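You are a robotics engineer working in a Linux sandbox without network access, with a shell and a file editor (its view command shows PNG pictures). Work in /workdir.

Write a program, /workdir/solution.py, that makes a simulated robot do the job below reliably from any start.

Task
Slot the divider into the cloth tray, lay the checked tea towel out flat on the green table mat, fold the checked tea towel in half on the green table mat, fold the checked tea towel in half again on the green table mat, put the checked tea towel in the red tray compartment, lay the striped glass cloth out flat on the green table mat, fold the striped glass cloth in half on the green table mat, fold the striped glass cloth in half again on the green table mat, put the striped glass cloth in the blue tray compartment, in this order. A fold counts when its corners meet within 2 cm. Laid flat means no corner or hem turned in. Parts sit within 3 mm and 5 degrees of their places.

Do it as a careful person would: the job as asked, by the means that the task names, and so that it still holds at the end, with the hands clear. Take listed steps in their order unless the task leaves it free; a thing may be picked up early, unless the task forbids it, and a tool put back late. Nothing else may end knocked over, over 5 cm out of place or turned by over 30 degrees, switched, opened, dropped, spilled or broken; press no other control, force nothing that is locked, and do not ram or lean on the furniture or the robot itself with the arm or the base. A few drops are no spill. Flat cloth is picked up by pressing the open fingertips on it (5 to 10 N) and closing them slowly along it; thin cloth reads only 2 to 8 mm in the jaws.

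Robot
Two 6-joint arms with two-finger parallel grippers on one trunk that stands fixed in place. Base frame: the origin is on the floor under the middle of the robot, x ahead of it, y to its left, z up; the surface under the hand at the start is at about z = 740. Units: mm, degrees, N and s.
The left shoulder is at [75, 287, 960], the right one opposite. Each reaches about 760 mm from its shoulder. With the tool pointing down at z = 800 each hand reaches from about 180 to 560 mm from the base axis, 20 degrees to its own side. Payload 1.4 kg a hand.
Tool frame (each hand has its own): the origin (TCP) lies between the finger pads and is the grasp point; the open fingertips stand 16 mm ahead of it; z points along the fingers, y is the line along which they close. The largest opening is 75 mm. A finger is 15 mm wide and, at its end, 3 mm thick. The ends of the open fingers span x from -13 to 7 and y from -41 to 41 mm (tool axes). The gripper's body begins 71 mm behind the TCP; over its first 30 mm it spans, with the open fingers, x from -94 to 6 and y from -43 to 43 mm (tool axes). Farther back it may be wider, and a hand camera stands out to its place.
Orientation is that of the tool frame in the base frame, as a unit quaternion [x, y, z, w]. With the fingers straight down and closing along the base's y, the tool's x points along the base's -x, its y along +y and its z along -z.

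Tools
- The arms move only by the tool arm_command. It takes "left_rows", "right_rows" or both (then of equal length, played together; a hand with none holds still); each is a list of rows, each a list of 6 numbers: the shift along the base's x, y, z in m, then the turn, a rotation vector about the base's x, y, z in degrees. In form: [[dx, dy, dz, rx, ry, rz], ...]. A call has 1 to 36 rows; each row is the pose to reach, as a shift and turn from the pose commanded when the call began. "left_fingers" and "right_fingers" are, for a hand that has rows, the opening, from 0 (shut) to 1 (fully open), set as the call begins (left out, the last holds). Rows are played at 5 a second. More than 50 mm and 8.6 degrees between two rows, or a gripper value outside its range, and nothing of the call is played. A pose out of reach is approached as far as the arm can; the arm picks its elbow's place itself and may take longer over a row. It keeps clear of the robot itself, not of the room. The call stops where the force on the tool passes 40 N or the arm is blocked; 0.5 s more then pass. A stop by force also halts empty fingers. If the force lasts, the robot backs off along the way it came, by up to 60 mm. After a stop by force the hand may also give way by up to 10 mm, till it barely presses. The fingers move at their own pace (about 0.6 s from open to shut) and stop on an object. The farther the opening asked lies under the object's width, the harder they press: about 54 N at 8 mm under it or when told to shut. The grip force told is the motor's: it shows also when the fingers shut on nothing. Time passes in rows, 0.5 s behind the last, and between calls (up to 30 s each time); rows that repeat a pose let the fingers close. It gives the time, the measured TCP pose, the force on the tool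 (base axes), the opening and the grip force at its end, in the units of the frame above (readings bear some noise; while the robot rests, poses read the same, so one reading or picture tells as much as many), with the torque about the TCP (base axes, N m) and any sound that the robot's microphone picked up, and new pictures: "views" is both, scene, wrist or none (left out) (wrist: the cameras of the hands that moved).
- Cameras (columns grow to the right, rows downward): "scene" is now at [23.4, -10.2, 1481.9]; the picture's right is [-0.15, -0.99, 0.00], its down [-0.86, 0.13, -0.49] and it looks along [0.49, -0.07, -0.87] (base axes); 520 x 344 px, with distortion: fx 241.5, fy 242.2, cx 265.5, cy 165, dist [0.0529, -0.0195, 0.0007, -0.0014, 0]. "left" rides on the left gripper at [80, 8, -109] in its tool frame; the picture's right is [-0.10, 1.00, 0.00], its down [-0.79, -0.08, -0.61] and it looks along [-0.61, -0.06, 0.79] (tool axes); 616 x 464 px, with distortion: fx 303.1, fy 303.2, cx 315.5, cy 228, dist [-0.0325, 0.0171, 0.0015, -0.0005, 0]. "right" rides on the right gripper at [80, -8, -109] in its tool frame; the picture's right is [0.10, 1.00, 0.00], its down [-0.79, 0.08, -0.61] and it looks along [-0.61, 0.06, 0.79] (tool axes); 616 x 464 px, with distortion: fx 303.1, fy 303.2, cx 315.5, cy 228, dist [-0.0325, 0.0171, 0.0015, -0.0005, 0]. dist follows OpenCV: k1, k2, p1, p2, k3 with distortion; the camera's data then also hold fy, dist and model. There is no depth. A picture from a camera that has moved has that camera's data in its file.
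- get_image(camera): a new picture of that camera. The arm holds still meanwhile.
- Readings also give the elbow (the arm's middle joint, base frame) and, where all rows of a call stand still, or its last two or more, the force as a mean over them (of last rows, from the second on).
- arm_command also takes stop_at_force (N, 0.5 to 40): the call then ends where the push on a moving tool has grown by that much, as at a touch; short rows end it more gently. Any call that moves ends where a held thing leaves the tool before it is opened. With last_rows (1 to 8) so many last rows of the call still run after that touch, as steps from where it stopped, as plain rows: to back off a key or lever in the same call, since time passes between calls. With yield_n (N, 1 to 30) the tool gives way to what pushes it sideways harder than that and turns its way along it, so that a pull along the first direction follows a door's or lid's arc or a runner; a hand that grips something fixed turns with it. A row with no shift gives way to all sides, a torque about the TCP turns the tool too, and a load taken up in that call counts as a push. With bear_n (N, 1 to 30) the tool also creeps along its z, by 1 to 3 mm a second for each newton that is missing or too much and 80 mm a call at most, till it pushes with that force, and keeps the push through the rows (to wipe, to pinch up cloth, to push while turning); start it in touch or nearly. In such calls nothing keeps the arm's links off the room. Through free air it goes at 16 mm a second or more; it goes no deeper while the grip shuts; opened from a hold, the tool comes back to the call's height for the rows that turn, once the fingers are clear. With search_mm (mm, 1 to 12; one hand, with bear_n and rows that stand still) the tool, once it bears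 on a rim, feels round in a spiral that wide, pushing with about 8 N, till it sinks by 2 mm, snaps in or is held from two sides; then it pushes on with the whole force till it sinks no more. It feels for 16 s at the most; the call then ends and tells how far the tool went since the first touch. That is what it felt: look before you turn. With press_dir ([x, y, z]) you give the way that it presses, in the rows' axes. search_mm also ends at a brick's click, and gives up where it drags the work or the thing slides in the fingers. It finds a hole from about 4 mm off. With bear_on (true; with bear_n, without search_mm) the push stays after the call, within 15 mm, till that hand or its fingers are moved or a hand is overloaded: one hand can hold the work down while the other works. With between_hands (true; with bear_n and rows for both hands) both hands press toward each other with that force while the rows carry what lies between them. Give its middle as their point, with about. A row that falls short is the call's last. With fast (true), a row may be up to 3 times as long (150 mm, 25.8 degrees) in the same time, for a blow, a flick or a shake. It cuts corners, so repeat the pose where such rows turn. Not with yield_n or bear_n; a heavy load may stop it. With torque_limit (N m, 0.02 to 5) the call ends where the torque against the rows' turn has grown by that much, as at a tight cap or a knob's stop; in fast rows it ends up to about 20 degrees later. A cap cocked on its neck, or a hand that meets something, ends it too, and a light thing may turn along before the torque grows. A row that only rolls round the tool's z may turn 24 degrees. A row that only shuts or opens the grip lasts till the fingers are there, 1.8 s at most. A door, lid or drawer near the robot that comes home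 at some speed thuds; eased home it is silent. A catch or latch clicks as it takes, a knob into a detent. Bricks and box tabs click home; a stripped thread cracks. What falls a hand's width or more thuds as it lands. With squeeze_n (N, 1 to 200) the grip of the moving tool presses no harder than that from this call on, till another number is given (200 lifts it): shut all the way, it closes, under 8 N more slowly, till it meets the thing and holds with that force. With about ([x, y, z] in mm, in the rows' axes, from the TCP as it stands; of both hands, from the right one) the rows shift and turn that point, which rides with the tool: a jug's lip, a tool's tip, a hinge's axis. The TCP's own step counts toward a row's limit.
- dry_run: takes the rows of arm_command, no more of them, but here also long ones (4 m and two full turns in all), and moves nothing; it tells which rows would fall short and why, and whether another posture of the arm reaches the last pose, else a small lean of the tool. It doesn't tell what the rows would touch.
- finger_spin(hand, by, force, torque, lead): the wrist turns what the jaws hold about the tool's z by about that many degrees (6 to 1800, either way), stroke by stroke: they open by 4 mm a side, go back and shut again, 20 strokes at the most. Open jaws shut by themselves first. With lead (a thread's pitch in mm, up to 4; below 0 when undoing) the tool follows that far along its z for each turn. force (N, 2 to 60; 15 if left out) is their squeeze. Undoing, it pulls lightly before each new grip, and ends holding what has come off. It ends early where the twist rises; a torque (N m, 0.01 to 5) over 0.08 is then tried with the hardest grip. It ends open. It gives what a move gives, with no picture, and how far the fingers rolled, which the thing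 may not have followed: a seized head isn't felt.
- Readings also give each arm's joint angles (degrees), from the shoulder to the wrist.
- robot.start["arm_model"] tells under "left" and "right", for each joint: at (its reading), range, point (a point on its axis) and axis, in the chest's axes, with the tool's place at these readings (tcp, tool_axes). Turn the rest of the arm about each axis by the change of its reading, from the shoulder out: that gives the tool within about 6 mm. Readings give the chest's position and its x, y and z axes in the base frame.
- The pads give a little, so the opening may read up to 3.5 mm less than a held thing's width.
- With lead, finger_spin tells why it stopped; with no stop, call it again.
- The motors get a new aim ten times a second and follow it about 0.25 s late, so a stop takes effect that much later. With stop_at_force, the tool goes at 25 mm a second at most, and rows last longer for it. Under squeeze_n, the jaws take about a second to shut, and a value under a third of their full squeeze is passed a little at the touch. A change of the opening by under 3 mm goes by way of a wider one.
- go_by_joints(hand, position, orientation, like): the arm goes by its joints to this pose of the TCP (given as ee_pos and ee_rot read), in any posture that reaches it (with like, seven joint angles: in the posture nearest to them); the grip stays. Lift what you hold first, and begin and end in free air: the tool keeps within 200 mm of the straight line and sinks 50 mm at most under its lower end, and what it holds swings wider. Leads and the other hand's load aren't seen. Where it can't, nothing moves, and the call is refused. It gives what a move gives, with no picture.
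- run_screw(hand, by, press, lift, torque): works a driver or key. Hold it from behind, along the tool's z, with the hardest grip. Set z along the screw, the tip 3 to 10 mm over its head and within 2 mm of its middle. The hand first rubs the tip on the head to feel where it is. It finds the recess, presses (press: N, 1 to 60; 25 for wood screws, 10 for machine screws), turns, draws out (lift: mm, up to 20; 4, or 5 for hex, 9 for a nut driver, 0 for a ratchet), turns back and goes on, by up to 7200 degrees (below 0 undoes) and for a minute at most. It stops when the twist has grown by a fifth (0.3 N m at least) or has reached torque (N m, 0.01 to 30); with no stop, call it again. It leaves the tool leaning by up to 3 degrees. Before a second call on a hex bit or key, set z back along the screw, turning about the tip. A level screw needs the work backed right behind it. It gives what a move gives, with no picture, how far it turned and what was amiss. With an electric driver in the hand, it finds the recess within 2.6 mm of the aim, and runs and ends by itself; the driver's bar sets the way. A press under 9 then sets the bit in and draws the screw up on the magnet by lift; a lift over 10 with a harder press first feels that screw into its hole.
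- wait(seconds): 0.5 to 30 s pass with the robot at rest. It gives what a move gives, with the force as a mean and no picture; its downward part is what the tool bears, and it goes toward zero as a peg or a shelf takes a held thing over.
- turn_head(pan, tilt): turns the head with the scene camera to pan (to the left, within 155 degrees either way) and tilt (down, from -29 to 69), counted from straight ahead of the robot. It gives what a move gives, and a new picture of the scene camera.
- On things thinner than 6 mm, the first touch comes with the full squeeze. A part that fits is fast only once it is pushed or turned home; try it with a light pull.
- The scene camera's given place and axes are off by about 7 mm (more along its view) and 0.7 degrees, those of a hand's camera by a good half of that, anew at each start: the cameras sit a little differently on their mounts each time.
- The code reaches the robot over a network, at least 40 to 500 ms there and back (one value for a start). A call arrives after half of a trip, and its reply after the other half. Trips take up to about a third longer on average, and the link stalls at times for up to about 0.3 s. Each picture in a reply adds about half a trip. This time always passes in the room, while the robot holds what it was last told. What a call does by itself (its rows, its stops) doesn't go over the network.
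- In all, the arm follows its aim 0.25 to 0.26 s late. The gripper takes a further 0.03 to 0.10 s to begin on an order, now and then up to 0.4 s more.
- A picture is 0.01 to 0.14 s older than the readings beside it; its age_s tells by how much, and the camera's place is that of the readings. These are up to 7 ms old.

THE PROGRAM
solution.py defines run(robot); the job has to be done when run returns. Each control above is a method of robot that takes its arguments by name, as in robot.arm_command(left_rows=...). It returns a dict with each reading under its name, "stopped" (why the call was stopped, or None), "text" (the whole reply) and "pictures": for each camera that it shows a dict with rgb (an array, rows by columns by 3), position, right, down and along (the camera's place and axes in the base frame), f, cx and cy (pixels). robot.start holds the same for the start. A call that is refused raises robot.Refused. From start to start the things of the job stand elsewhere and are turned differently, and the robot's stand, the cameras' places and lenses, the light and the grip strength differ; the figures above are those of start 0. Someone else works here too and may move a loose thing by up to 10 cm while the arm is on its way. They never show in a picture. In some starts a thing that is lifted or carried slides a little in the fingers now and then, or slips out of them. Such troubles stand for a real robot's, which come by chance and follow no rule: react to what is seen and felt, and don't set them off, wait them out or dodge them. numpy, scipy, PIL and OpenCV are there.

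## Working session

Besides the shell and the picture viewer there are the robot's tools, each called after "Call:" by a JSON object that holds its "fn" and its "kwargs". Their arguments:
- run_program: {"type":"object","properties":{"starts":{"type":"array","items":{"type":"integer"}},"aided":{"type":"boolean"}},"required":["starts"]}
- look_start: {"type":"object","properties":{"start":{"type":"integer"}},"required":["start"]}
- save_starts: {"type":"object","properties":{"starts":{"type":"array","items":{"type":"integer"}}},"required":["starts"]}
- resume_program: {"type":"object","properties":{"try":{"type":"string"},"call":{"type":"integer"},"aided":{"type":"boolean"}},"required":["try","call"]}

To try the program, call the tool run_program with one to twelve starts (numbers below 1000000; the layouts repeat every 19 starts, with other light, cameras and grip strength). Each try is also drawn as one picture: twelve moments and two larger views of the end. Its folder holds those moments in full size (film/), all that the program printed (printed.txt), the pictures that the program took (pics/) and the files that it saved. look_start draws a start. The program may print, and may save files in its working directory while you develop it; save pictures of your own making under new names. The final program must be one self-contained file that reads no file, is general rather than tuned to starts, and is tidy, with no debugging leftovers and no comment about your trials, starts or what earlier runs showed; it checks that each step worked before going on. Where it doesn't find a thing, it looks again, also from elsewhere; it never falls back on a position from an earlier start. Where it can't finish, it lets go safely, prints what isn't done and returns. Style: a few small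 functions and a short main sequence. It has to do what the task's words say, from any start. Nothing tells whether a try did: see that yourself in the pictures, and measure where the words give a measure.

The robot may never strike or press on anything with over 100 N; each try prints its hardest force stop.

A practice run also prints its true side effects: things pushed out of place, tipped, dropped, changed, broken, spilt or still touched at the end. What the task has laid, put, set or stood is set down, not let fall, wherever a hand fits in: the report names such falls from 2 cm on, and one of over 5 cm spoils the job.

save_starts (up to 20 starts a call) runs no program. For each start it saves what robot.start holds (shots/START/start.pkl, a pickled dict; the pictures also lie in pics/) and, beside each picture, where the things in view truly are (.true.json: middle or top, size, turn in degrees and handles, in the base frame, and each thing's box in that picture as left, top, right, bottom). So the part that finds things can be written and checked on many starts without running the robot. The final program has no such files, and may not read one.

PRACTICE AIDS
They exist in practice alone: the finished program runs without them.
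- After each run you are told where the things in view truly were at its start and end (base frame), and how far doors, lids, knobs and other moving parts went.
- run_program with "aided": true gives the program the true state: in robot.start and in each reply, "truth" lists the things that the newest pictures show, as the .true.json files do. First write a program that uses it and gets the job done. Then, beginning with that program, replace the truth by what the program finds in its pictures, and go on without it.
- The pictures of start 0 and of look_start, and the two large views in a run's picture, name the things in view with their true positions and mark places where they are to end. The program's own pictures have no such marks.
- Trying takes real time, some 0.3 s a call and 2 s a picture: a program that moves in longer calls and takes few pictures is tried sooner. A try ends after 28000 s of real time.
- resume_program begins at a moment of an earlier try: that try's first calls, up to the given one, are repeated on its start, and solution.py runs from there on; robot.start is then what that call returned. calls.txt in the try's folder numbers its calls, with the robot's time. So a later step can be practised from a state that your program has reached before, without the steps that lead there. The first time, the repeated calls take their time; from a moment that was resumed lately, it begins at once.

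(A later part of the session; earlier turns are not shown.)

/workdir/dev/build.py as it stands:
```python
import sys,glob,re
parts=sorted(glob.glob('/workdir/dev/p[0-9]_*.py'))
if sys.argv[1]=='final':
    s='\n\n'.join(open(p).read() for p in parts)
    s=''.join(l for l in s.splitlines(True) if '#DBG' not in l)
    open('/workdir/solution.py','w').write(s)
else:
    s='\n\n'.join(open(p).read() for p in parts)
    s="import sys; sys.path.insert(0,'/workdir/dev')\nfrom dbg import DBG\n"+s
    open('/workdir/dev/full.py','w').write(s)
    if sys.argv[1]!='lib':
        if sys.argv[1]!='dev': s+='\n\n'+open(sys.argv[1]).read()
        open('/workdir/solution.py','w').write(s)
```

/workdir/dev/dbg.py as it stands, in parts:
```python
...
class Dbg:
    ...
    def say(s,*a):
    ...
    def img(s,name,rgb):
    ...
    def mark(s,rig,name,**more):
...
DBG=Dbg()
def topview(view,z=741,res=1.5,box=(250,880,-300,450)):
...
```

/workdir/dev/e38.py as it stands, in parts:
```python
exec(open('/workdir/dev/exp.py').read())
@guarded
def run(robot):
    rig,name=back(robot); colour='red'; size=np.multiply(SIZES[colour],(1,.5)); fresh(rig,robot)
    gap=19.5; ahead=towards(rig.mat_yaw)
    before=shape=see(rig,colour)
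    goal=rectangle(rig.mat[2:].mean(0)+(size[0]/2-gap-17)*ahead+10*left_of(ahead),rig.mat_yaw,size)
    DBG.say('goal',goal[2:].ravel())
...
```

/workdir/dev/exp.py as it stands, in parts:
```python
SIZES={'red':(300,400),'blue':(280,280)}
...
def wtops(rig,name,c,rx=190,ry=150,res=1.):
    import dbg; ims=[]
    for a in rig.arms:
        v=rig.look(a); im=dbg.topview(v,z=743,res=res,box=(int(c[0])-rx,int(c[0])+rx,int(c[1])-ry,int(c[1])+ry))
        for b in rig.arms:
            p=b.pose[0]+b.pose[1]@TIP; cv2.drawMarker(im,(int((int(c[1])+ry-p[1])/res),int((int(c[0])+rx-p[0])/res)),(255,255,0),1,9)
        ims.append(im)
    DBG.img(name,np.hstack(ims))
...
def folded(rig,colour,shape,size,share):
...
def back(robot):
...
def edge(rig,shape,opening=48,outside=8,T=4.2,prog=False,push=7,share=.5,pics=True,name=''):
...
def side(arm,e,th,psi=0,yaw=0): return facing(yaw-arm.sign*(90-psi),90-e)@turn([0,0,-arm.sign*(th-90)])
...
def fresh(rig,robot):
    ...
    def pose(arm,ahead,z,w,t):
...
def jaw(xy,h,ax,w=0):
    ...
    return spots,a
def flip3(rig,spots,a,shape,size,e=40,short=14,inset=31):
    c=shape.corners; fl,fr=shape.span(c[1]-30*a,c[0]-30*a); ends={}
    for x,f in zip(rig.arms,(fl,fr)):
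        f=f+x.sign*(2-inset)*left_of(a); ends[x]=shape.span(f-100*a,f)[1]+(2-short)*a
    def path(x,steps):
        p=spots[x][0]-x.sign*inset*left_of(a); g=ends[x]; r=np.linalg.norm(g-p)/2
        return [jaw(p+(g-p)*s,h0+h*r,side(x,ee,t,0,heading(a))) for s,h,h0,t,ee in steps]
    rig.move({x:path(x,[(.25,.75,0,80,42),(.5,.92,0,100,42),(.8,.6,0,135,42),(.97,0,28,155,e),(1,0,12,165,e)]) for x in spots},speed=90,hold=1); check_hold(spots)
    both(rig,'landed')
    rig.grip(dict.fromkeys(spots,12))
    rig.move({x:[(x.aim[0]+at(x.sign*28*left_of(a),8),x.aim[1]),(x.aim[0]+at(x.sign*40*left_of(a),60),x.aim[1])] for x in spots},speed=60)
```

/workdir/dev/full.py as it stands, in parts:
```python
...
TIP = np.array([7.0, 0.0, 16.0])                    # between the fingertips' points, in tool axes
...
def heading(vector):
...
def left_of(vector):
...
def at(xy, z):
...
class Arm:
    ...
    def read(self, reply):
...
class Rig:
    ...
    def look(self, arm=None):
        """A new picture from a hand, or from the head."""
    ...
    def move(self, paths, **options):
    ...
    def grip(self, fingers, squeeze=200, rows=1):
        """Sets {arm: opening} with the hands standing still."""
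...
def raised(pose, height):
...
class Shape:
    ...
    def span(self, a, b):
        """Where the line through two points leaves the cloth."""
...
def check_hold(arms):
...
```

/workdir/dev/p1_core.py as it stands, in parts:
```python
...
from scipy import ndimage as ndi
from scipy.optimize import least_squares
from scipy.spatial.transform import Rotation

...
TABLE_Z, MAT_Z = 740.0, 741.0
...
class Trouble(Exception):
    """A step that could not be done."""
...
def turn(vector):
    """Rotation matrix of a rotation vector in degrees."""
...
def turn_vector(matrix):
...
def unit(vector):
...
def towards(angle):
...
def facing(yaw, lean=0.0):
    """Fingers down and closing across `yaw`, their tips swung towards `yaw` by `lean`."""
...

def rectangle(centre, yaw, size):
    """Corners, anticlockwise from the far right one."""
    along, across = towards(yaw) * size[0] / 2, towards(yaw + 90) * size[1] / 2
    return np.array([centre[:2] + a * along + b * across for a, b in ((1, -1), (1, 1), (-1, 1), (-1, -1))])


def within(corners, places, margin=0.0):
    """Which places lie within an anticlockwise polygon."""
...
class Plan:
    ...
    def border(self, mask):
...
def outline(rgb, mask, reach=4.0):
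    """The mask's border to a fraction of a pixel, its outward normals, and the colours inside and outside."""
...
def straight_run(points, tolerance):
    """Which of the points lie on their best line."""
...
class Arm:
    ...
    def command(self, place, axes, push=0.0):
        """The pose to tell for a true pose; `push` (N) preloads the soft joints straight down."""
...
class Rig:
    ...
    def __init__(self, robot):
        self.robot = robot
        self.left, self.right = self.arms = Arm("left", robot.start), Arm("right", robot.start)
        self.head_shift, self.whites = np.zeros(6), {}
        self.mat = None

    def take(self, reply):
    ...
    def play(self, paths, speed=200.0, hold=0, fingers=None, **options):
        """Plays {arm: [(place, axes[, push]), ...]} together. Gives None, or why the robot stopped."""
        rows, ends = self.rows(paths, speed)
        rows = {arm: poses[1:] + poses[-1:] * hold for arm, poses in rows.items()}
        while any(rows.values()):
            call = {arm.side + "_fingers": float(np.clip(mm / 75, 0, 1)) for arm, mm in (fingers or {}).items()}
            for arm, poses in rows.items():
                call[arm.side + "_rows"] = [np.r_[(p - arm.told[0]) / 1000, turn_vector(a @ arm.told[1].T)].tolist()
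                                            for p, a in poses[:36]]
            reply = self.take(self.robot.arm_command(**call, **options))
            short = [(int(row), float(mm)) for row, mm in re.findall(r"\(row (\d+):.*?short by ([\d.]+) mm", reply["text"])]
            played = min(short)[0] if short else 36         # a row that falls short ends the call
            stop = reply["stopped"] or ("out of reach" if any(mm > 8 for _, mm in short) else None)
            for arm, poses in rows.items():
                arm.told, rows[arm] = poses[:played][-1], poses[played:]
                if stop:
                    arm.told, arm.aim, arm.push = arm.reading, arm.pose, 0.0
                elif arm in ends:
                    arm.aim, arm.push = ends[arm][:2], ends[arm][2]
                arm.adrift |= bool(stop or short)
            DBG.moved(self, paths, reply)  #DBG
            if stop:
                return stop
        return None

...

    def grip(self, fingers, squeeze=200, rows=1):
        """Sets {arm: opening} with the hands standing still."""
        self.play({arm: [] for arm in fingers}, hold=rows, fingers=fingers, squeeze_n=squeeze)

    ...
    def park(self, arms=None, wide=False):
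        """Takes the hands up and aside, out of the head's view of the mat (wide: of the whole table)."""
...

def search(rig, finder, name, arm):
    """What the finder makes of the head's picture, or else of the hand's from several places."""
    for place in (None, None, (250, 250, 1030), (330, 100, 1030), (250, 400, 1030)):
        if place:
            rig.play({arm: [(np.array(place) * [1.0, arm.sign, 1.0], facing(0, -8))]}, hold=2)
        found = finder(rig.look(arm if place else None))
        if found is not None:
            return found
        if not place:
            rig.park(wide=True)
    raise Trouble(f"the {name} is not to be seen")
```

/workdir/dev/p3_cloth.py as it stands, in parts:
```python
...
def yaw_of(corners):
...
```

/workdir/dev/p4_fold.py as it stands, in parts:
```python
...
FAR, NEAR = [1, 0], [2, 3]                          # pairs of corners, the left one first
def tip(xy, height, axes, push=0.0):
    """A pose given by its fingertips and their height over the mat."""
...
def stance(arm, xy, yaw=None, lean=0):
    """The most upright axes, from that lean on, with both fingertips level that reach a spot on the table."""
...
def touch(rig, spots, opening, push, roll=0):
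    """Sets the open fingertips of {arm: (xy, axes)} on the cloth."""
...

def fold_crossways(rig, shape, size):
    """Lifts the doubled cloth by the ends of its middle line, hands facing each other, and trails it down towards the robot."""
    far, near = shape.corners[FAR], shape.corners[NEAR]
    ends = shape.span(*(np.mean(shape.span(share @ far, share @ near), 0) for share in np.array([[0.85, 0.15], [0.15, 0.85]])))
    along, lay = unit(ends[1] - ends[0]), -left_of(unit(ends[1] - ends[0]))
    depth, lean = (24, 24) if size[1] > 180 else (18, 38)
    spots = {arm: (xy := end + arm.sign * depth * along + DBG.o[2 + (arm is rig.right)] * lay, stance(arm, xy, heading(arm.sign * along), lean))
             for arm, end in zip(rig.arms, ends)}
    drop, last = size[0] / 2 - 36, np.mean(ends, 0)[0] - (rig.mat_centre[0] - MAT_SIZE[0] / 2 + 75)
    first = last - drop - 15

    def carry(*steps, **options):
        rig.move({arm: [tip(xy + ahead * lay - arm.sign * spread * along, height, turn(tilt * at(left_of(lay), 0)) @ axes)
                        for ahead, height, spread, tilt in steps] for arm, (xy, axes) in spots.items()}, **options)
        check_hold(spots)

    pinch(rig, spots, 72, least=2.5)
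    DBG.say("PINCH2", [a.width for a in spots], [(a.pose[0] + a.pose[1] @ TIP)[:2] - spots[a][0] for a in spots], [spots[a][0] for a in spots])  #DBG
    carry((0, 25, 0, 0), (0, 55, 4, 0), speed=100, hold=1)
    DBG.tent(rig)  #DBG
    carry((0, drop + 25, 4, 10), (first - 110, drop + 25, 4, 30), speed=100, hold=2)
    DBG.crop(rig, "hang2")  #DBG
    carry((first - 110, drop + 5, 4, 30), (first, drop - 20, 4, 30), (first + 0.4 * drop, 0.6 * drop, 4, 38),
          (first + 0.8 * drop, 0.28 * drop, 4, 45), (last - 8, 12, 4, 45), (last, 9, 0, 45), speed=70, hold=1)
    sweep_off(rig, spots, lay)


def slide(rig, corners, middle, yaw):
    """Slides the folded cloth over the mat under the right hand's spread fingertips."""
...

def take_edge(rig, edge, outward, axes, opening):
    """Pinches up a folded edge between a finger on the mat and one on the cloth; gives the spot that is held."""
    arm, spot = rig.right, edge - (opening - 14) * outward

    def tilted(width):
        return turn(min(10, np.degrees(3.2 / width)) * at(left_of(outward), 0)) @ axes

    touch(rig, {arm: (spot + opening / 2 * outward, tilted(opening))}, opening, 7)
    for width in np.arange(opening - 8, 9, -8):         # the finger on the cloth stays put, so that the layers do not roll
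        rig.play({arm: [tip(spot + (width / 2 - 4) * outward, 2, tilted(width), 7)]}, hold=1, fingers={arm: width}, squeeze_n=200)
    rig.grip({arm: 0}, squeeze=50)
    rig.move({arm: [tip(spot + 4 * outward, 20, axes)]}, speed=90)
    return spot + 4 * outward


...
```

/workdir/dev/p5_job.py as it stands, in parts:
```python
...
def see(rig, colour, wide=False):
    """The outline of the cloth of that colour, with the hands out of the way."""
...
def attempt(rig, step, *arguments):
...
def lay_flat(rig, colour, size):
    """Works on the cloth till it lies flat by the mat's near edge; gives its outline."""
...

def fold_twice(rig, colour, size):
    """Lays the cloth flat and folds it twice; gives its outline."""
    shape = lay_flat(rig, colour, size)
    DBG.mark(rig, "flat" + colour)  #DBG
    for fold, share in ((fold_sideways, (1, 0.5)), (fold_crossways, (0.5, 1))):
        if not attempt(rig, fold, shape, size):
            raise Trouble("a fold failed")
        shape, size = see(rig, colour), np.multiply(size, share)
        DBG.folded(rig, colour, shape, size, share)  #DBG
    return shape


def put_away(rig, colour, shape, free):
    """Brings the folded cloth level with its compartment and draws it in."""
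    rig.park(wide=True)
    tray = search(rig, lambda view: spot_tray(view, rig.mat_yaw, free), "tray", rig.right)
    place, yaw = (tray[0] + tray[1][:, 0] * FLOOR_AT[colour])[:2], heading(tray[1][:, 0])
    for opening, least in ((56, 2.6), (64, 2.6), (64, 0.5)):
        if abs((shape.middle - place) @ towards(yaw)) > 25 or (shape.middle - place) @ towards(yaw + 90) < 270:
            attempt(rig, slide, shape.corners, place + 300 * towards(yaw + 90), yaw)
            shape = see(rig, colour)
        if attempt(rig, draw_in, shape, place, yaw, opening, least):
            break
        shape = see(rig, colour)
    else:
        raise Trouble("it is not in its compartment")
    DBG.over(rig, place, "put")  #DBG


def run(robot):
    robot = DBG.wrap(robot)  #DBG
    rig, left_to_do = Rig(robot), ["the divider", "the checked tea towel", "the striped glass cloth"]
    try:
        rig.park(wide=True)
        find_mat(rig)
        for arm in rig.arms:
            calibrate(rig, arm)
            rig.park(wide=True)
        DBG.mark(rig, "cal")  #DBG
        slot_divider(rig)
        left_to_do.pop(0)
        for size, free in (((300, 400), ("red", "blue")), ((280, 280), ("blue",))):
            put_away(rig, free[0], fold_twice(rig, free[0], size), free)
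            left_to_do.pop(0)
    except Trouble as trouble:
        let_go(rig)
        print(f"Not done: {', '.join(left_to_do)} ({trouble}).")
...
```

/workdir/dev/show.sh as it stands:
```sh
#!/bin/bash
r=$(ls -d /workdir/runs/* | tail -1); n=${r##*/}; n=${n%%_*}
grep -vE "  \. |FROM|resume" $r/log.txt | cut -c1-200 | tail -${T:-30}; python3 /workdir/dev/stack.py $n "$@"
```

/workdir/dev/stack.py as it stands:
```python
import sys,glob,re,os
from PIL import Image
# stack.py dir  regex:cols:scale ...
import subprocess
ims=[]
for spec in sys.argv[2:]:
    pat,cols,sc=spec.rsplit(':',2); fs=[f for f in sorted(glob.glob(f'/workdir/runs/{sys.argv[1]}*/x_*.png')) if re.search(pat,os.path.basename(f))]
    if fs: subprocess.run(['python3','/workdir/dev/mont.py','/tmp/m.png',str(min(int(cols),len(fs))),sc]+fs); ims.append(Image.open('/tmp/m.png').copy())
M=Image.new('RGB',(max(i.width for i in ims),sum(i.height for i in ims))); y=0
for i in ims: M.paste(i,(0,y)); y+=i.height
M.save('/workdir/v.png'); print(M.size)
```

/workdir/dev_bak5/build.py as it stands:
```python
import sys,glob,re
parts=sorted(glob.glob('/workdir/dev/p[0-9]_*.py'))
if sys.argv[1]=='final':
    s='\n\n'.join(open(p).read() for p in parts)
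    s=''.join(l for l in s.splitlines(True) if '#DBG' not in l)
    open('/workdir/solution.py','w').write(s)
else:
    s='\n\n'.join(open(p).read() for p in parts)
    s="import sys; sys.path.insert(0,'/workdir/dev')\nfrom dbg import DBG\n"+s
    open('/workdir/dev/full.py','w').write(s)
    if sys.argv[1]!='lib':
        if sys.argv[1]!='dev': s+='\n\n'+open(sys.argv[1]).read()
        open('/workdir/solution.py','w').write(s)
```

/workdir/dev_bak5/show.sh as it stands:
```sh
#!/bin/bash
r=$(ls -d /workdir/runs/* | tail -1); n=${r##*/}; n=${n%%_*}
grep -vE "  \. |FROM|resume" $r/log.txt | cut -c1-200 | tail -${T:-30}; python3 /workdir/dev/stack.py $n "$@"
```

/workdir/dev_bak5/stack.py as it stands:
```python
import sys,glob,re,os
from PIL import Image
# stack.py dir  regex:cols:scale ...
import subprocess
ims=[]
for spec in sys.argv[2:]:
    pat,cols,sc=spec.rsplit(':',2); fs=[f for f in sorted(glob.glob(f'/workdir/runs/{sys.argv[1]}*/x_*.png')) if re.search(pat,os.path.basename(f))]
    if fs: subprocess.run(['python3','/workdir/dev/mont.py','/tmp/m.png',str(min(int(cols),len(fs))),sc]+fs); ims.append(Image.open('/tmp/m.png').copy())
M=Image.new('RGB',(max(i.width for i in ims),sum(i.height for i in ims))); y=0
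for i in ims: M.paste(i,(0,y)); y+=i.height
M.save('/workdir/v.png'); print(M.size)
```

View /workdir/v.png

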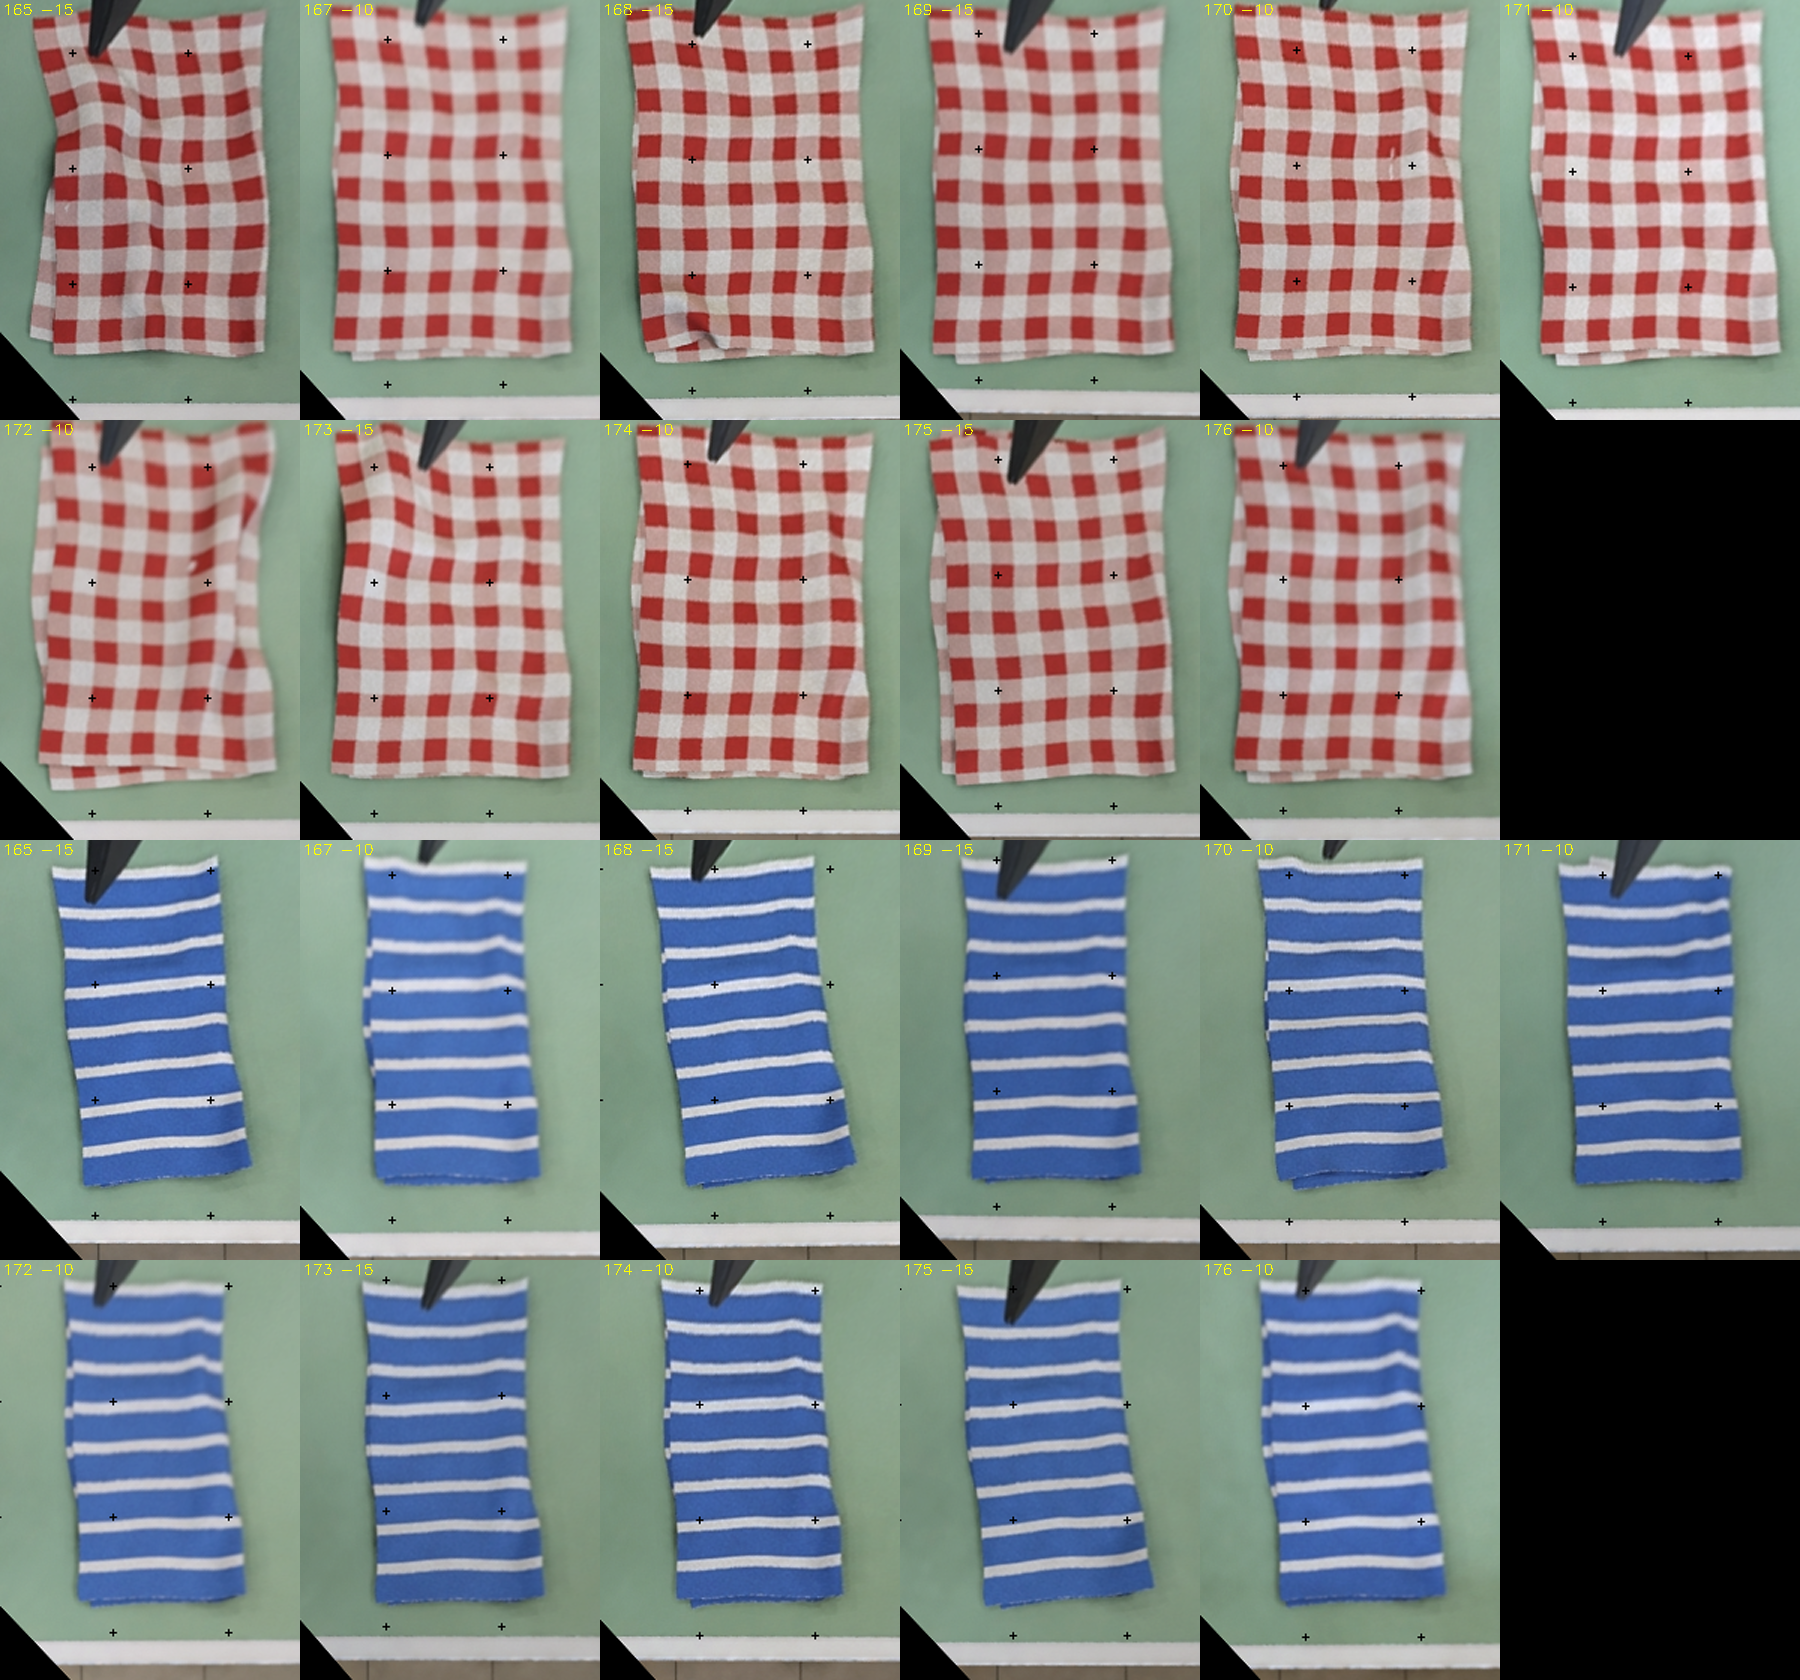

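```bash
cd /workdir; python3 - <<'E'
p='dev/exp.py'; s=open(p).read()
s=s[:s.index("def flip3(")]+'''def flip3(rig,spots,a,shape,size,e=36,short=21,inset=31,spread=9):
    c=shape.corners; fl,fr=shape.span(c[1]-30*a,c[0]-30*a); ends={}
    for x,f in zip(rig.arms,(fl,fr)):
        f=f+x.sign*(2-inset)*left_of(a); ends[x]=shape.span(f-100*a,f)[1]+(2-short)*a
    def path(x,steps):
        p=spots[x][0]-x.sign*inset*left_of(a); g=ends[x]; r=np.linalg.norm(g-p)/2
        return [jaw(p+(g-p)*s+x.sign*spread*min(1,s*1.3)*left_of(a),h0+h*r,side(x,ee,t,0,heading(a))) for s,h,h0,t,ee in steps]
    rig.move({x:path(x,[(.25,.75,0,80,42),(.5,.92,0,100,42),(.8,.6,0,135,42),(.97,0,28,160,e),(1,0,10,172,e)]) for x in spots},speed=90,hold=1); check_hold(spots)
    ims=[]
    def pic():
        ims.append(np.vstack([rig.look(x).rgb[70:290,195:435] for x in rig.arms]+[dbg.topview(rig.look(),res=1.3,box=(400,620,-180,132))[:,:240]]))
        DBG.say('FL',*[f'{x.pose[0]-x.aim[0]} {x.force}' for x in spots])
    pic(); rig.grip(dict.fromkeys(spots,12),rows=2); pic(); base={x:x.aim for x in spots}
    for out,up in ((14,2),(28,4),(40,8),(45,60)):
        rig.move({x:[(p+at(x.sign*out*left_of(a),up),ax)] for x,(p,ax) in base.items()},speed=60); pic()
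    DBG.img('landed',np.hstack(ims))
'''
open(p,'w').write(s)
E
python3 dev/build.py dev/e38.py
```

```text
(no output)
```

Call:
{"fn": "resume_program", "kwargs": {"try": "061_start137", "call": 137}}

```text
start 137: the program ran to its end; ended at 356 s after 75 calls; force stops 0; side effects: none; picture: runs/073_start137/film.png
truly, at the start (base frame, mm): cloth tray middle [499.0, -427.0, 760.0], turned -89.0 degrees; tray divider middle [570.0, -261.0, 766.0], turned -1.0 degrees; checked tea towel middle [607.0, 301.0, 754.0]; green table mat top [575.0, -30.0, 741.0], turned -90.0 degrees; red tray compartment top [597.0, -425.0, 746.0], turned -89.0 degrees; striped glass cloth middle [398.0, 305.0, 750.0]; blue tray compartment top [401.0, -428.0, 746.0], turned -89.0 degrees; lemon curd jar middle [385.0, -660.0, 766.0], turned -90.0 degrees; plum jam jar middle [375.0, -755.0, 766.0], turned -90.0 degrees; shortbread box middle [505.0, -660.0, 756.0], turned 3.0 degrees; fudge box middle [490.0, -750.0, 755.0], turned -4.0 degrees
truly, at the end (base frame, mm): cloth tray middle [499.0, -427.0, 760.0], turned -89.0 degrees; tray divider middle [498.0, -426.0, 772.0], turned -89.0 degrees; checked tea towel middle [495.0, -46.0, 746.0]; green table mat top [575.0, -30.0, 741.0], turned -90.0 degrees; red tray compartment top [597.0, -425.0, 746.0], turned -89.0 degrees; striped glass cloth middle [399.0, 304.0, 750.0]; blue tray compartment top [401.0, -428.0, 746.0], turned -89.0 degrees; lemon curd jar middle [385.0, -660.0, 766.0], turned -90.0 degrees; shortbread box middle [505.0, -660.0, 756.0], turned 3.0 degrees
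061_start137 halfred
```

```bash
cd /workdir; T=8 dev/show.sh 'landed:1:1' 'quarter|corner:3:1'
```

```text
[181 321s] SP r [30.8 31.6 58.5  2.6] [-0.5  0.6 -2.4]
[185 328s] FL [ -2.9 -12.7   7.5] [ 6.1 -1.5 -1.5] [ 1.5 11.5  8.6] [1.9 2.4 1.5]
[189 330s] FL [ 0.1 -2.5  6. ] [-4.1 -0.5  0.5] [-0.8  2.5  1.3] [-2.3  1.4  0.6]
[193 332s] FL [-0.2 -1.6  3.4] [-4.  -0.4  1. ] [-1.6  2.4  1.3] [-2.5  0.4  1.3]
[197 335s] FL [-0.5 -1.1  1.5] [-5.1 -0.8  0.9] [-0.8  1.8  1. ] [10.   0.6 -2.8]
[201 338s] FL [ 0.1 -0.7 -0.1] [11.6  1.6 -3.3] [-2.5  2.1 -0.9] [-10.9   0.3   2.2]
[205 340s] FL [-1.4 -1.2 -5.2] [ 0.3  0.  -0.9] [-2.9  1.4 -6. ] [-5.3  0.2  0.1]
[207 345s] FOLD quarter area 1.22 [7.2 7.2 1.1 1.1] out [16.1 21.3] [191.6 170.7 202.7 153.4] [503.1 -56. ] -6.92
(1440, 880)
```

View /workdir/v.png

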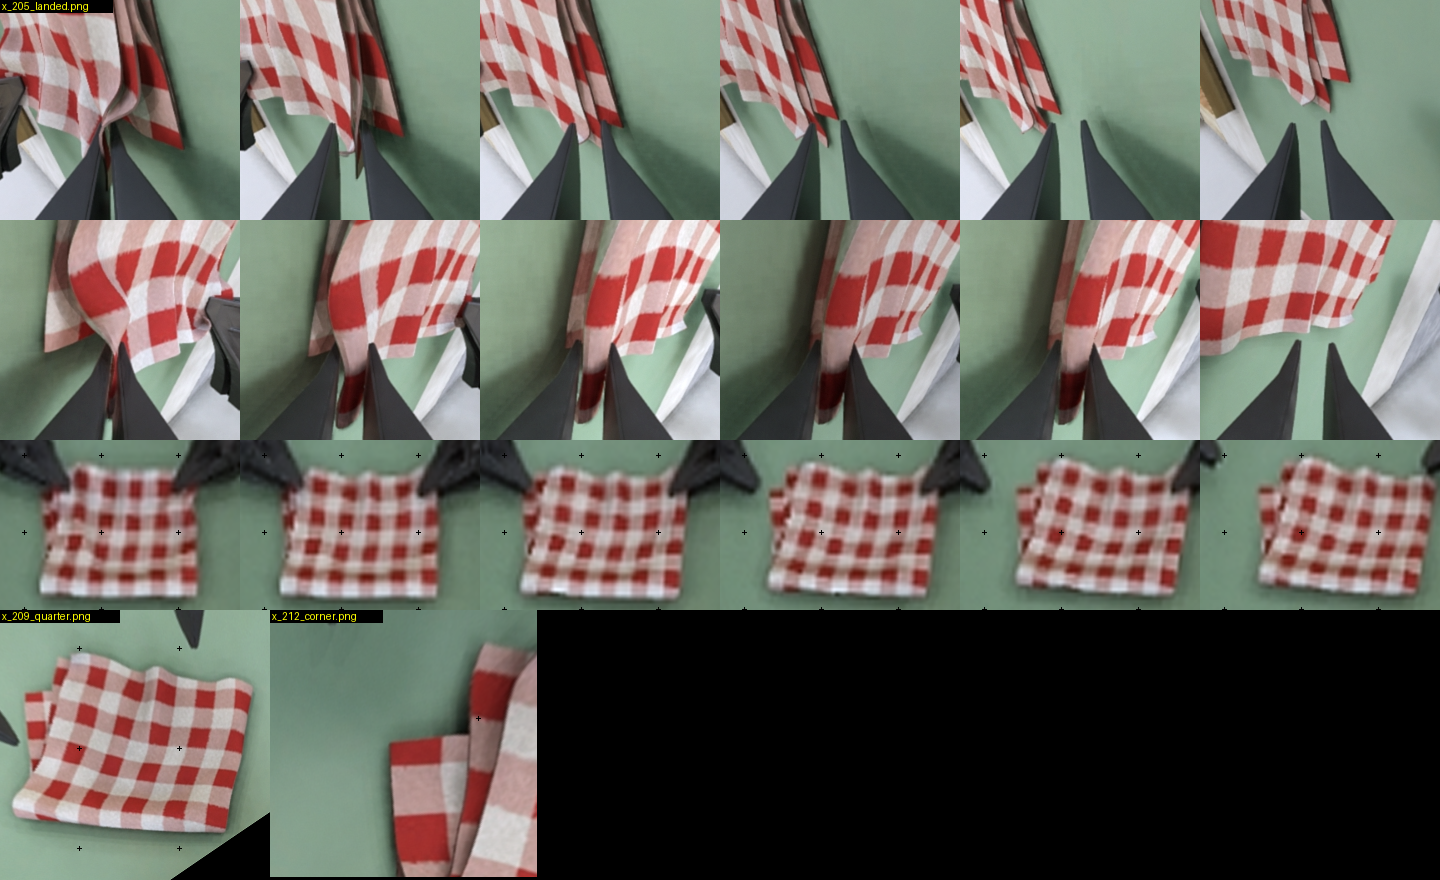

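```bash
cd /workdir; python3 - <<'E'
p='dev/exp.py'; s=open(p).read()
s=s.replace("inset=31,spread=9","inset=31,spread=-1")
s=s[:s.index("    pic(); rig.grip(dict.fromkeys(spots,12),rows=2)")]+'''    pic(); base={x:((x.aim[0]+x.aim[1]@TIP)[:2],x.aim[1]) for x in spots}
    for out,up,w in ((0,9,18),(0,8,36),(18,6,36),(36,6,36),(50,50,36)):
        rig.move({x:[jaw(p+x.sign*out*left_of(a),up,ax,w)] for x,(p,ax) in base.items()},speed=60,fingers=dict.fromkeys(base,w),squeeze_n=200); pic()
    DBG.img('landed',np.hstack(ims))
'''
open(p,'w').write(s)
E
python3 dev/build.py dev/e38.py
```

```text
(no output)
```

Call:
{"fn": "resume_program", "kwargs": {"try": "061_start137", "call": 137}}

```text
start 137: the program ran to its end; ended at 357 s after 75 calls; force stops 0; side effects: none; picture: runs/074_start137/film.png
truly, at the start (base frame, mm): cloth tray middle [499.0, -427.0, 760.0], turned -89.0 degrees; tray divider middle [570.0, -261.0, 766.0], turned -1.0 degrees; checked tea towel middle [607.0, 301.0, 754.0]; green table mat top [575.0, -30.0, 741.0], turned -90.0 degrees; red tray compartment top [597.0, -425.0, 746.0], turned -89.0 degrees; striped glass cloth middle [398.0, 305.0, 750.0]; blue tray compartment top [401.0, -428.0, 746.0], turned -89.0 degrees; lemon curd jar middle [385.0, -660.0, 766.0], turned -90.0 degrees; plum jam jar middle [375.0, -755.0, 766.0], turned -90.0 degrees; shortbread box middle [505.0, -660.0, 756.0], turned 3.0 degrees; fudge box middle [490.0, -750.0, 755.0], turned -4.0 degrees
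truly, at the end (base frame, mm): cloth tray middle [499.0, -427.0, 760.0], turned -89.0 degrees; tray divider middle [498.0, -426.0, 772.0], turned -89.0 degrees; checked tea towel middle [493.0, -5.0, 746.0]; green table mat top [575.0, -30.0, 741.0], turned -90.0 degrees; red tray compartment top [597.0, -425.0, 746.0], turned -89.0 degrees; striped glass cloth middle [399.0, 304.0, 750.0]; blue tray compartment top [401.0, -428.0, 746.0], turned -89.0 degrees; lemon curd jar middle [385.0, -660.0, 766.0], turned -90.0 degrees; shortbread box middle [505.0, -660.0, 756.0], turned 3.0 degrees
061_start137 halfred
```

```bash
cd /workdir; T=7 dev/show.sh 'landed:1:1' 'quarter|corner:3:1'
```

```text
[185 328s] FL [-0.2 -5.4  4.7] [-3.8 -1.2  1.5] [1.4 3.6 3.3] [ 2.8  1.1 -0.2]
[189 331s] FL [-1.9 -0.7 -1.8] [ 1.6  0.1 -0.4] [-1.3 -0.1 -3.1] [ 2.4  0.3 -0.5]
[193 333s] FL [-1.   0.5 -1.3] [ 2.   0.6 -0.3] [0.2 0.1 1.1] [ 1.1 -0.2  0.7]
[197 336s] FL [-0.8 -1.9 -0.8] [ 8.  -0.9 -1.5] [-1.2  1.4  0.5] [-3.6 -0.4 -0.2]
[201 338s] FL [ 0.4 -0.6  0.6] [-7.5 -1.4  0.4] [0.1 0.7 1.6] [-8.2  0.3  1.2]
[205 341s] FL [-1.3 -0.4 -4.7] [-9.  -1.2 -0.6] [-2.8  0.6 -3.6] [ 6.7 -1.  -1.5]
[207 346s] FOLD quarter area 1.17 [ 2.4  2.4 -2.1 -1.9] out [16.4  9.8] [198.5 159.1 204.3 165. ] [500.6 -13.3] 2.04
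(1440, 880)
```

View /workdir/v.png

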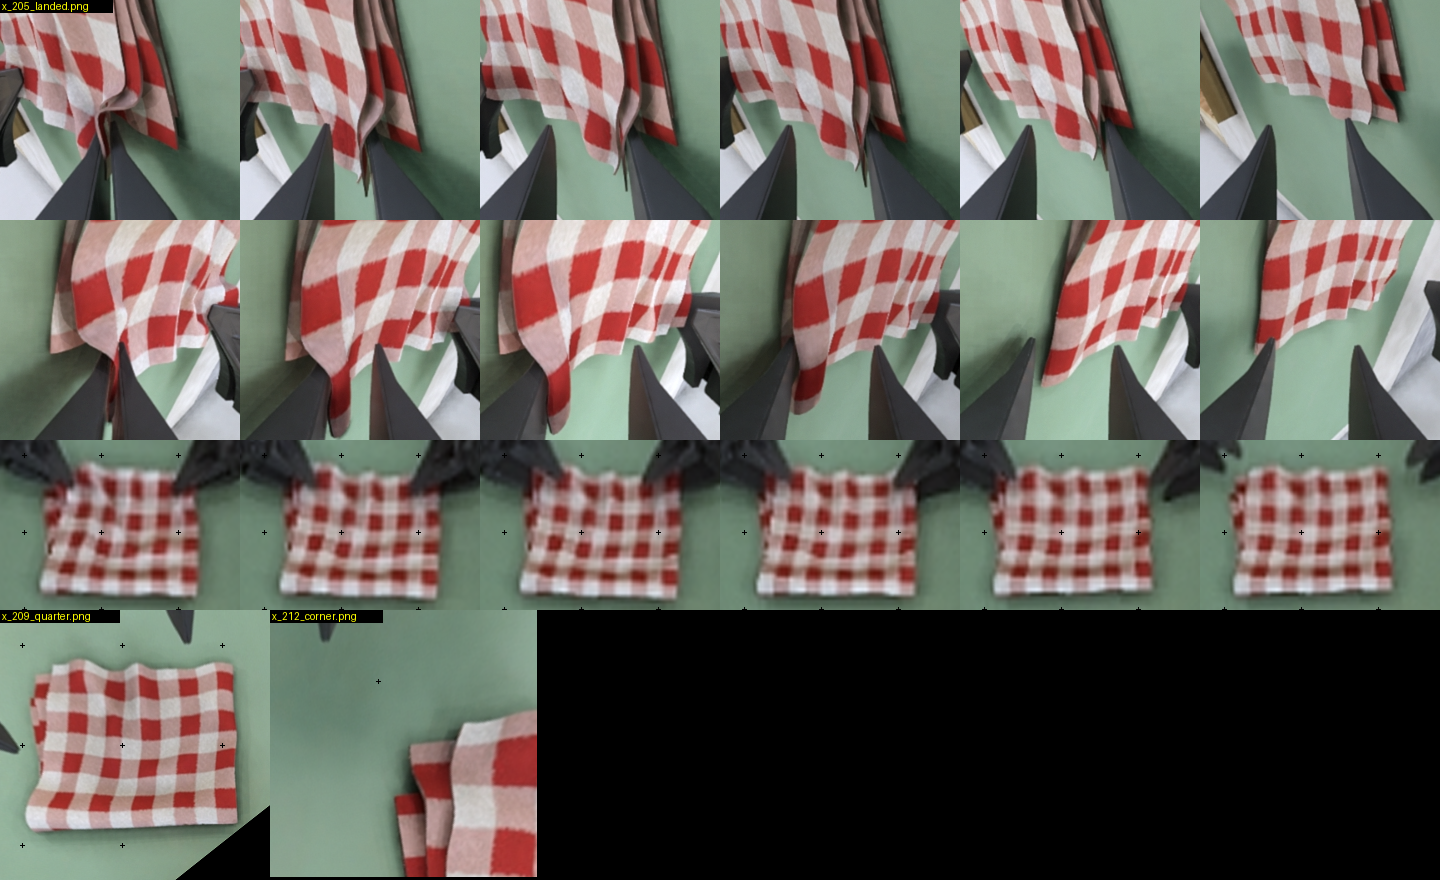

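```bash
cd /workdir; python3 - <<'E'
p='dev/p4_fold.py'; s=open(p).read()
old=s[s.index("def fold_crossways("):s.index("def take_edge(")]
new='''def slide(rig, start, end):
    """Slides the folded cloth over the mat under the right hand's spread fingertips, from one (xy, yaw) to another."""
    arm = rig.right
    axes = stance(arm, max(start[0], end[0], key=lambda xy: np.linalg.norm(xy - arm.points[0, :2])), end[1])
    touch(rig, {arm: (start[0], turn([0, 0, start[1] - end[1]]) @ axes)}, 70, 4)
    rig.move({arm: [tip(end[0] + 5 * unit(end[0] - start[0]), 2, axes, 4)]}, speed=65, hold=1)
    rig.move({arm: [raised(arm.pose, 50)]}, speed=100)


def inwards(arm, yaw, roll, slope=44, swing=0):
    """Axes that point at the other hand and down; from roll 0 to 180 the camera goes from the far to the near side."""
    return facing(yaw - arm.sign * (90 - swing), 90 - slope) @ turn([0, 0, -arm.sign * (roll - 90)])


def lower_tip(xy, height, axes, opening=0):
    """A pose given by the tip of its lower finger."""
    return tip(xy, height, axes)[0] + axes[:, 1] * np.sign(axes[2, 1]) * opening / 2, axes


def scoop(rig, spots):
    """Brings a finger of each hand up under the corners that jut over the table's edge, at {arm: xy}, and grips all layers."""
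    yaw, grips = rig.edge[1], {}

    def pose(arm, ahead, aside, height, opening, roll):
        xy = spots[arm] + ahead * towards(yaw) + arm.sign * aside * towards(yaw + 90)
        return lower_tip(xy, height, inwards(arm, yaw, grips[arm][0] + roll, swing=grips[arm][1]), opening)

    def go(*steps, **options):
        rig.move({arm: [pose(arm, *step) for step in steps] for arm in spots}, fingers=dict.fromkeys(spots, steps[-1][3]), **options)
        DBG.scooped(rig, spots)  #DBG

    descent = [(30, 65, 100, 62, 30), (-7, 48, 10, 62, 3), (-6, 42, -28, 62, 0), (-4, 4, -28, 62, 0)]
    for arm in spots:
        for grips[arm] in ((38, 0), (44, -5), (50, -10), (56, -15), (62, -20)):
            if rig.can_follow(arm, [pose(arm, *step) for step in descent]):
                break
        DBG.say("GRIP", arm.side, grips[arm])  #DBG
    go(*descent[:2], squeeze_n=200, hold=1)
    go(*descent[2:], speed=50)
    go((-4, 0, -2, 62, 0), speed=40, hold=1)
    go((4, 0, 5, 30, 10), hold=1)
    go((10, 0, 7, 0, 25), hold=3, squeeze_n=50)
    go((30, 0, 60, 0, 35), speed=80, hold=1)
    DBG.say("SCOOP", [a.width for a in spots])  #DBG


def fold_crossways(rig, shape, size):
    """Takes the doubled cloth's near corners at the table's edge and turns them over on to the far ones."""
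    ahead, aside, corners = towards(rig.edge[1]), towards(rig.edge[1] + 90), shape.corners
    along, starts, ends = towards(yaw_of(corners)), {}, {}
    near = shape.span(rig.edge[0] + 10 * ahead, rig.edge[0] + 10 * ahead - aside)
    far = shape.span(corners[1] - 30 * along, corners[0] - 30 * along)
    for arm, a, b, depth in zip(rig.arms, near, far, (29, 22)):
        starts[arm], b = a - 10 * ahead - arm.sign * depth * aside, b - arm.sign * depth * left_of(along)
        jut = np.linalg.norm(shape.span(starts[arm], starts[arm] + along)[0] - starts[arm])
        ends[arm] = shape.span(b - along, b)[1] - (jut + DBG.o[2]) * along
        DBG.say("JUT", jut, starts[arm], ends[arm])  #DBG

    def carry(*steps, opening=0, **options):
        rig.move({arm: [lower_tip(xy + (ends[arm] - xy) * share + arm.sign * out * left_of(along), height,
                                  inwards(arm, heading(along), roll, slope), opening) for share, out, height, roll, slope in steps]
                  for arm, xy in starts.items()}, fingers=dict.fromkeys(starts, opening), **options)

    scoop(rig, starts)
    check_hold(starts)
    top = 0.39 * size[0]
    carry((0.25, -1, 0.8 * top, 80, 42), (0.5, -2, top, 100, 42), (0.8, -2, 0.65 * top, 135, 42), (0.97, -2, 28, 160, 36),
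          (1, -2, 11, 172, 36), speed=90, hold=1)
    check_hold(starts)
    DBG.landed(rig)  #DBG
    carry((1, 0, 11, 172, 36), opening=18, speed=60, squeeze_n=200)
    carry((1, 0, 11, 172, 36), (1, 18, 10, 172, 36), (1, 38, 10, 172, 36), (1, 50, 50, 172, 36), opening=36, speed=60)


'''
s=s.replace(old,new); open(p,'w').write(s)

p='dev/p1_core.py'; s=open(p).read()
s=s.replace('''    def grip(self, fingers''','''    def can_follow(self, arm, poses):
        """Whether the robot lets the hand go through these poses."""
        rows = [row_between(arm.told, arm.command(*pose)) for pose in poses]
        return "short by" not in self.robot.dry_run(**{arm.side + "_rows": rows})["text"]

    def grip(self, fingers''')
s=s.replace('''[np.r_[(p - arm.told[0]) / 1000, turn_vector(a @ arm.told[1].T)].tolist()
                                            for p, a in poses[:36]]''','''[row_between(arm.told, pose) for pose in poses[:36]]''')
s=s.replace('''def rectangle(centre''','''def row_between(a, b):
    return np.r_[(b[0] - a[0]) / 1000, turn_vector(b[1] @ a[1].T)].tolist()


def rectangle(centre''')
s=s.replace("        self.mat = None\n","        self.mat = self.mat_centre = self.mat_yaw = self.edge = None\n")
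s=s.replace('''def search(rig, finder''','''def find_edge(rig):
    """Finds the table's edge before the mat, where its brightness ends: a point level with the mat's middle, and the way ahead."""
    arm, near, ahead = rig.right, rig.mat[2:].mean(0), towards(rig.mat_yaw)
    backs, asides = np.arange(3, 120, 0.5), np.arange(-190, 0, 10)
    places = near - backs[:, None] * ahead + asides[:, None, None] * left_of(ahead)
    for height in (860, 900, 940):
        rig.play({arm: [(at(near + 50 * ahead - 130 * left_of(ahead), height), facing(rig.mat_yaw + 90))]}, hold=2, fingers={arm: 75})
        view = rig.look(arm)
        pixels = view.pixels(np.c_[places.reshape(-1, 2), np.full(places[..., 0].size, TABLE_Z)])
        blue = ndi.map_coordinates(view.rgb[..., 2].astype(float), pixels.T[::-1], order=1).reshape(places.shape[:2])
        gaps = backs[np.argmax(blue < 0.8 * np.median(blue[:, :12], axis=1, keepdims=True), axis=1)]
        good = straight_run(np.c_[asides, gaps], 1.0)
        DBG.say("TEDGE", gaps)  #DBG
        if good.sum() > 9 and gaps[good].min() > 8:
            slope, gap = np.polyfit(asides[good], gaps[good], 1)
            rig.edge = near - gap * ahead, rig.mat_yaw + np.degrees(slope)
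            DBG.say("TEDGE", gap, np.degrees(slope), rig.edge)  #DBG
            return
    raise Trouble("the table's edge is not to be seen")


def search(rig, finder''')
open(p,'w').write(s)

p='dev/p3_cloth.py'; s=open(p).read()
s+='''
    def follow(self, later, mat):
        """Shifts and turns this outline on to the part of a later one that lies on the mat."""
        seen, tree = later.border[within(mat, later.border, 8)][::2], cKDTree(self.border)
        here, there = self.corners[:2].mean(0), later.corners[:2].mean(0)
        x = minimize(lambda x: np.hypot(tree.query(here + (seen - there - x[:2]) @ turn([0, 0, x[2]])[:2, :2])[0], 2).mean(),
                     np.zeros(3), method="Nelder-Mead", options={"initial_simplex": np.eye(4, 3) * 3, "xatol": 0.1, "fatol": 0.01}).x
        self.border, self.corners, self.middle = (there + x[:2] + (points - here) @ turn([0, 0, x[2]])[:2, :2].T
                                                  for points in (self.border, self.corners, self.middle))
'''
open(p,'w').write(s)
p='dev/p1_core.py'; s=open(p).read()
s=s.replace("from scipy.optimize import least_squares\n","from scipy.optimize import least_squares, minimize\nfrom scipy.spatial import cKDTree\n"); open(p,'w').write(s)

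p='dev/p5_job.py'; s=open(p).read()
old=s[s.index("def fold_twice("):s.index("def put_away(")]
new='''def jut_out(rig, colour, shape):
    """Slides the doubled cloth till its near hem juts a little over the table's edge."""
    point, yaw = rig.edge
    for _ in range(5):
        hem = shape.corners[NEAR]
        juts, lie = (point - hem) @ towards(yaw), (yaw_of(shape.corners) + heading(hem[1] - hem[0]) + 90) / 2
        DBG.say("JUTS", juts, lie, hem.mean(0))  #DBG
        if abs(juts.mean() - 16) < 3.5 and juts.min() > 9 and abs((hem.mean(0) - point) @ towards(yaw + 90) - 5) < 15:
            return
        slide(rig, (hem.mean(0) + 70 * towards(lie), lie), (point + 54 * towards(yaw) + 5 * towards(yaw + 90), yaw))
        shape.follow(see(rig, colour), rig.mat)


def fold_twice(rig, colour, size):
    """Lays the cloth flat and folds it twice; gives its outline."""
    shape = lay_flat(rig, colour, size)
    DBG.mark(rig, "flat" + colour)  #DBG
    for fold, share in ((fold_sideways, (1, 0.5)), (fold_crossways, (0.5, 1))):
        if fold is fold_crossways:
            attempt(rig, jut_out, colour, shape)
        if not attempt(rig, fold, shape, size):
            raise Trouble("a fold failed")
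        shape, size = see(rig, colour), np.multiply(size, share)
        DBG.folded(rig, colour, shape, size, share)  #DBG
    return shape


'''
s=s.replace(old,new)
s=s.replace("attempt(rig, slide, shape.corners, place + 300 * towards(yaw + 90), yaw)","attempt(rig, slide, (shape.corners.mean(0), yaw_of(shape.corners)), (place + 300 * towards(yaw + 90), yaw))")
s=s.replace('''        DBG.mark(rig, "cal")  #DBG
''','''        find_edge(rig)
        rig.park(wide=True)
        DBG.mark(rig, "cal")  #DBG
''')
open(p,'w').write(s)

# trim exp.py
s=open('dev/exp.py').read()
open('dev/exp_old.py','w').write(s)
import re
def fn(name):
    m=re.search(r'^def '+name+r'\(.*?(?=^\S)',s+'\nX',re.S|re.M); return m[0]
t="import dbg\nSIZES={'red':(300,400),'blue':(280,280)}\n"+''.join(fn(n) for n in 'cu_pose over begin guarded crop report both corner_cu all3 folded back fresh'.split())
t+='''DBG.folded=folded; DBG.over=over; DBG.both=both; DBG.all3=all3; DBG.watch=''; DBG.crop=crop
DBG.sc=[]; DBG.pics=(1,2,5)
def scooped(rig,spots):
    k=len(DBG.sc); DBG.sc.append(np.vstack([rig.look(x).rgb[70:270,205:425] for x in spots]) if k in DBG.pics else None)
    out=[]
    for x in spots:
        p,ax=x.pose; t=p+ax@TIP-ax[:,1]*np.sign(ax[2,1])*x.width/2; out.append(np.r_[t[:2]-spots[x],t[2]-741,x.width])
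    DBG.say('SP',*out)
    if k==5: DBG.img('scoop',np.hstack([i for i in DBG.sc if i is not None])); DBG.sc=[]
def landed(rig):
    DBG.say('LAND',*[f'{x.pose[0]-x.aim[0]} {x.width}' for x in rig.arms])
    DBG.img('landed',np.hstack([rig.look(x).rgb[70:270,205:425] for x in rig.arms]))
DBG.scooped=scooped; DBG.landed=landed
'''
open('dev/exp.py','w').write(t)
open('dev/e39.py','w').write('''exec(open('/workdir/dev/exp.py').read())
@guarded
def run(robot):
    rig,name=back(robot); colour='red'; size=np.multiply(SIZES[colour],(1,.5)); fresh(rig,robot); DBG.o=[1,1,25,0]
    rig.park(); find_edge(rig); shape=see(rig,colour); jut_out(rig,colour,shape); fold_crossways(rig,shape,size)
    shape=see(rig,colour); folded(rig,colour,shape,size*(.5,1),(.5,1))
''')
E
python3 dev/build.py dev/e39.py
```

```text
(no output)
```

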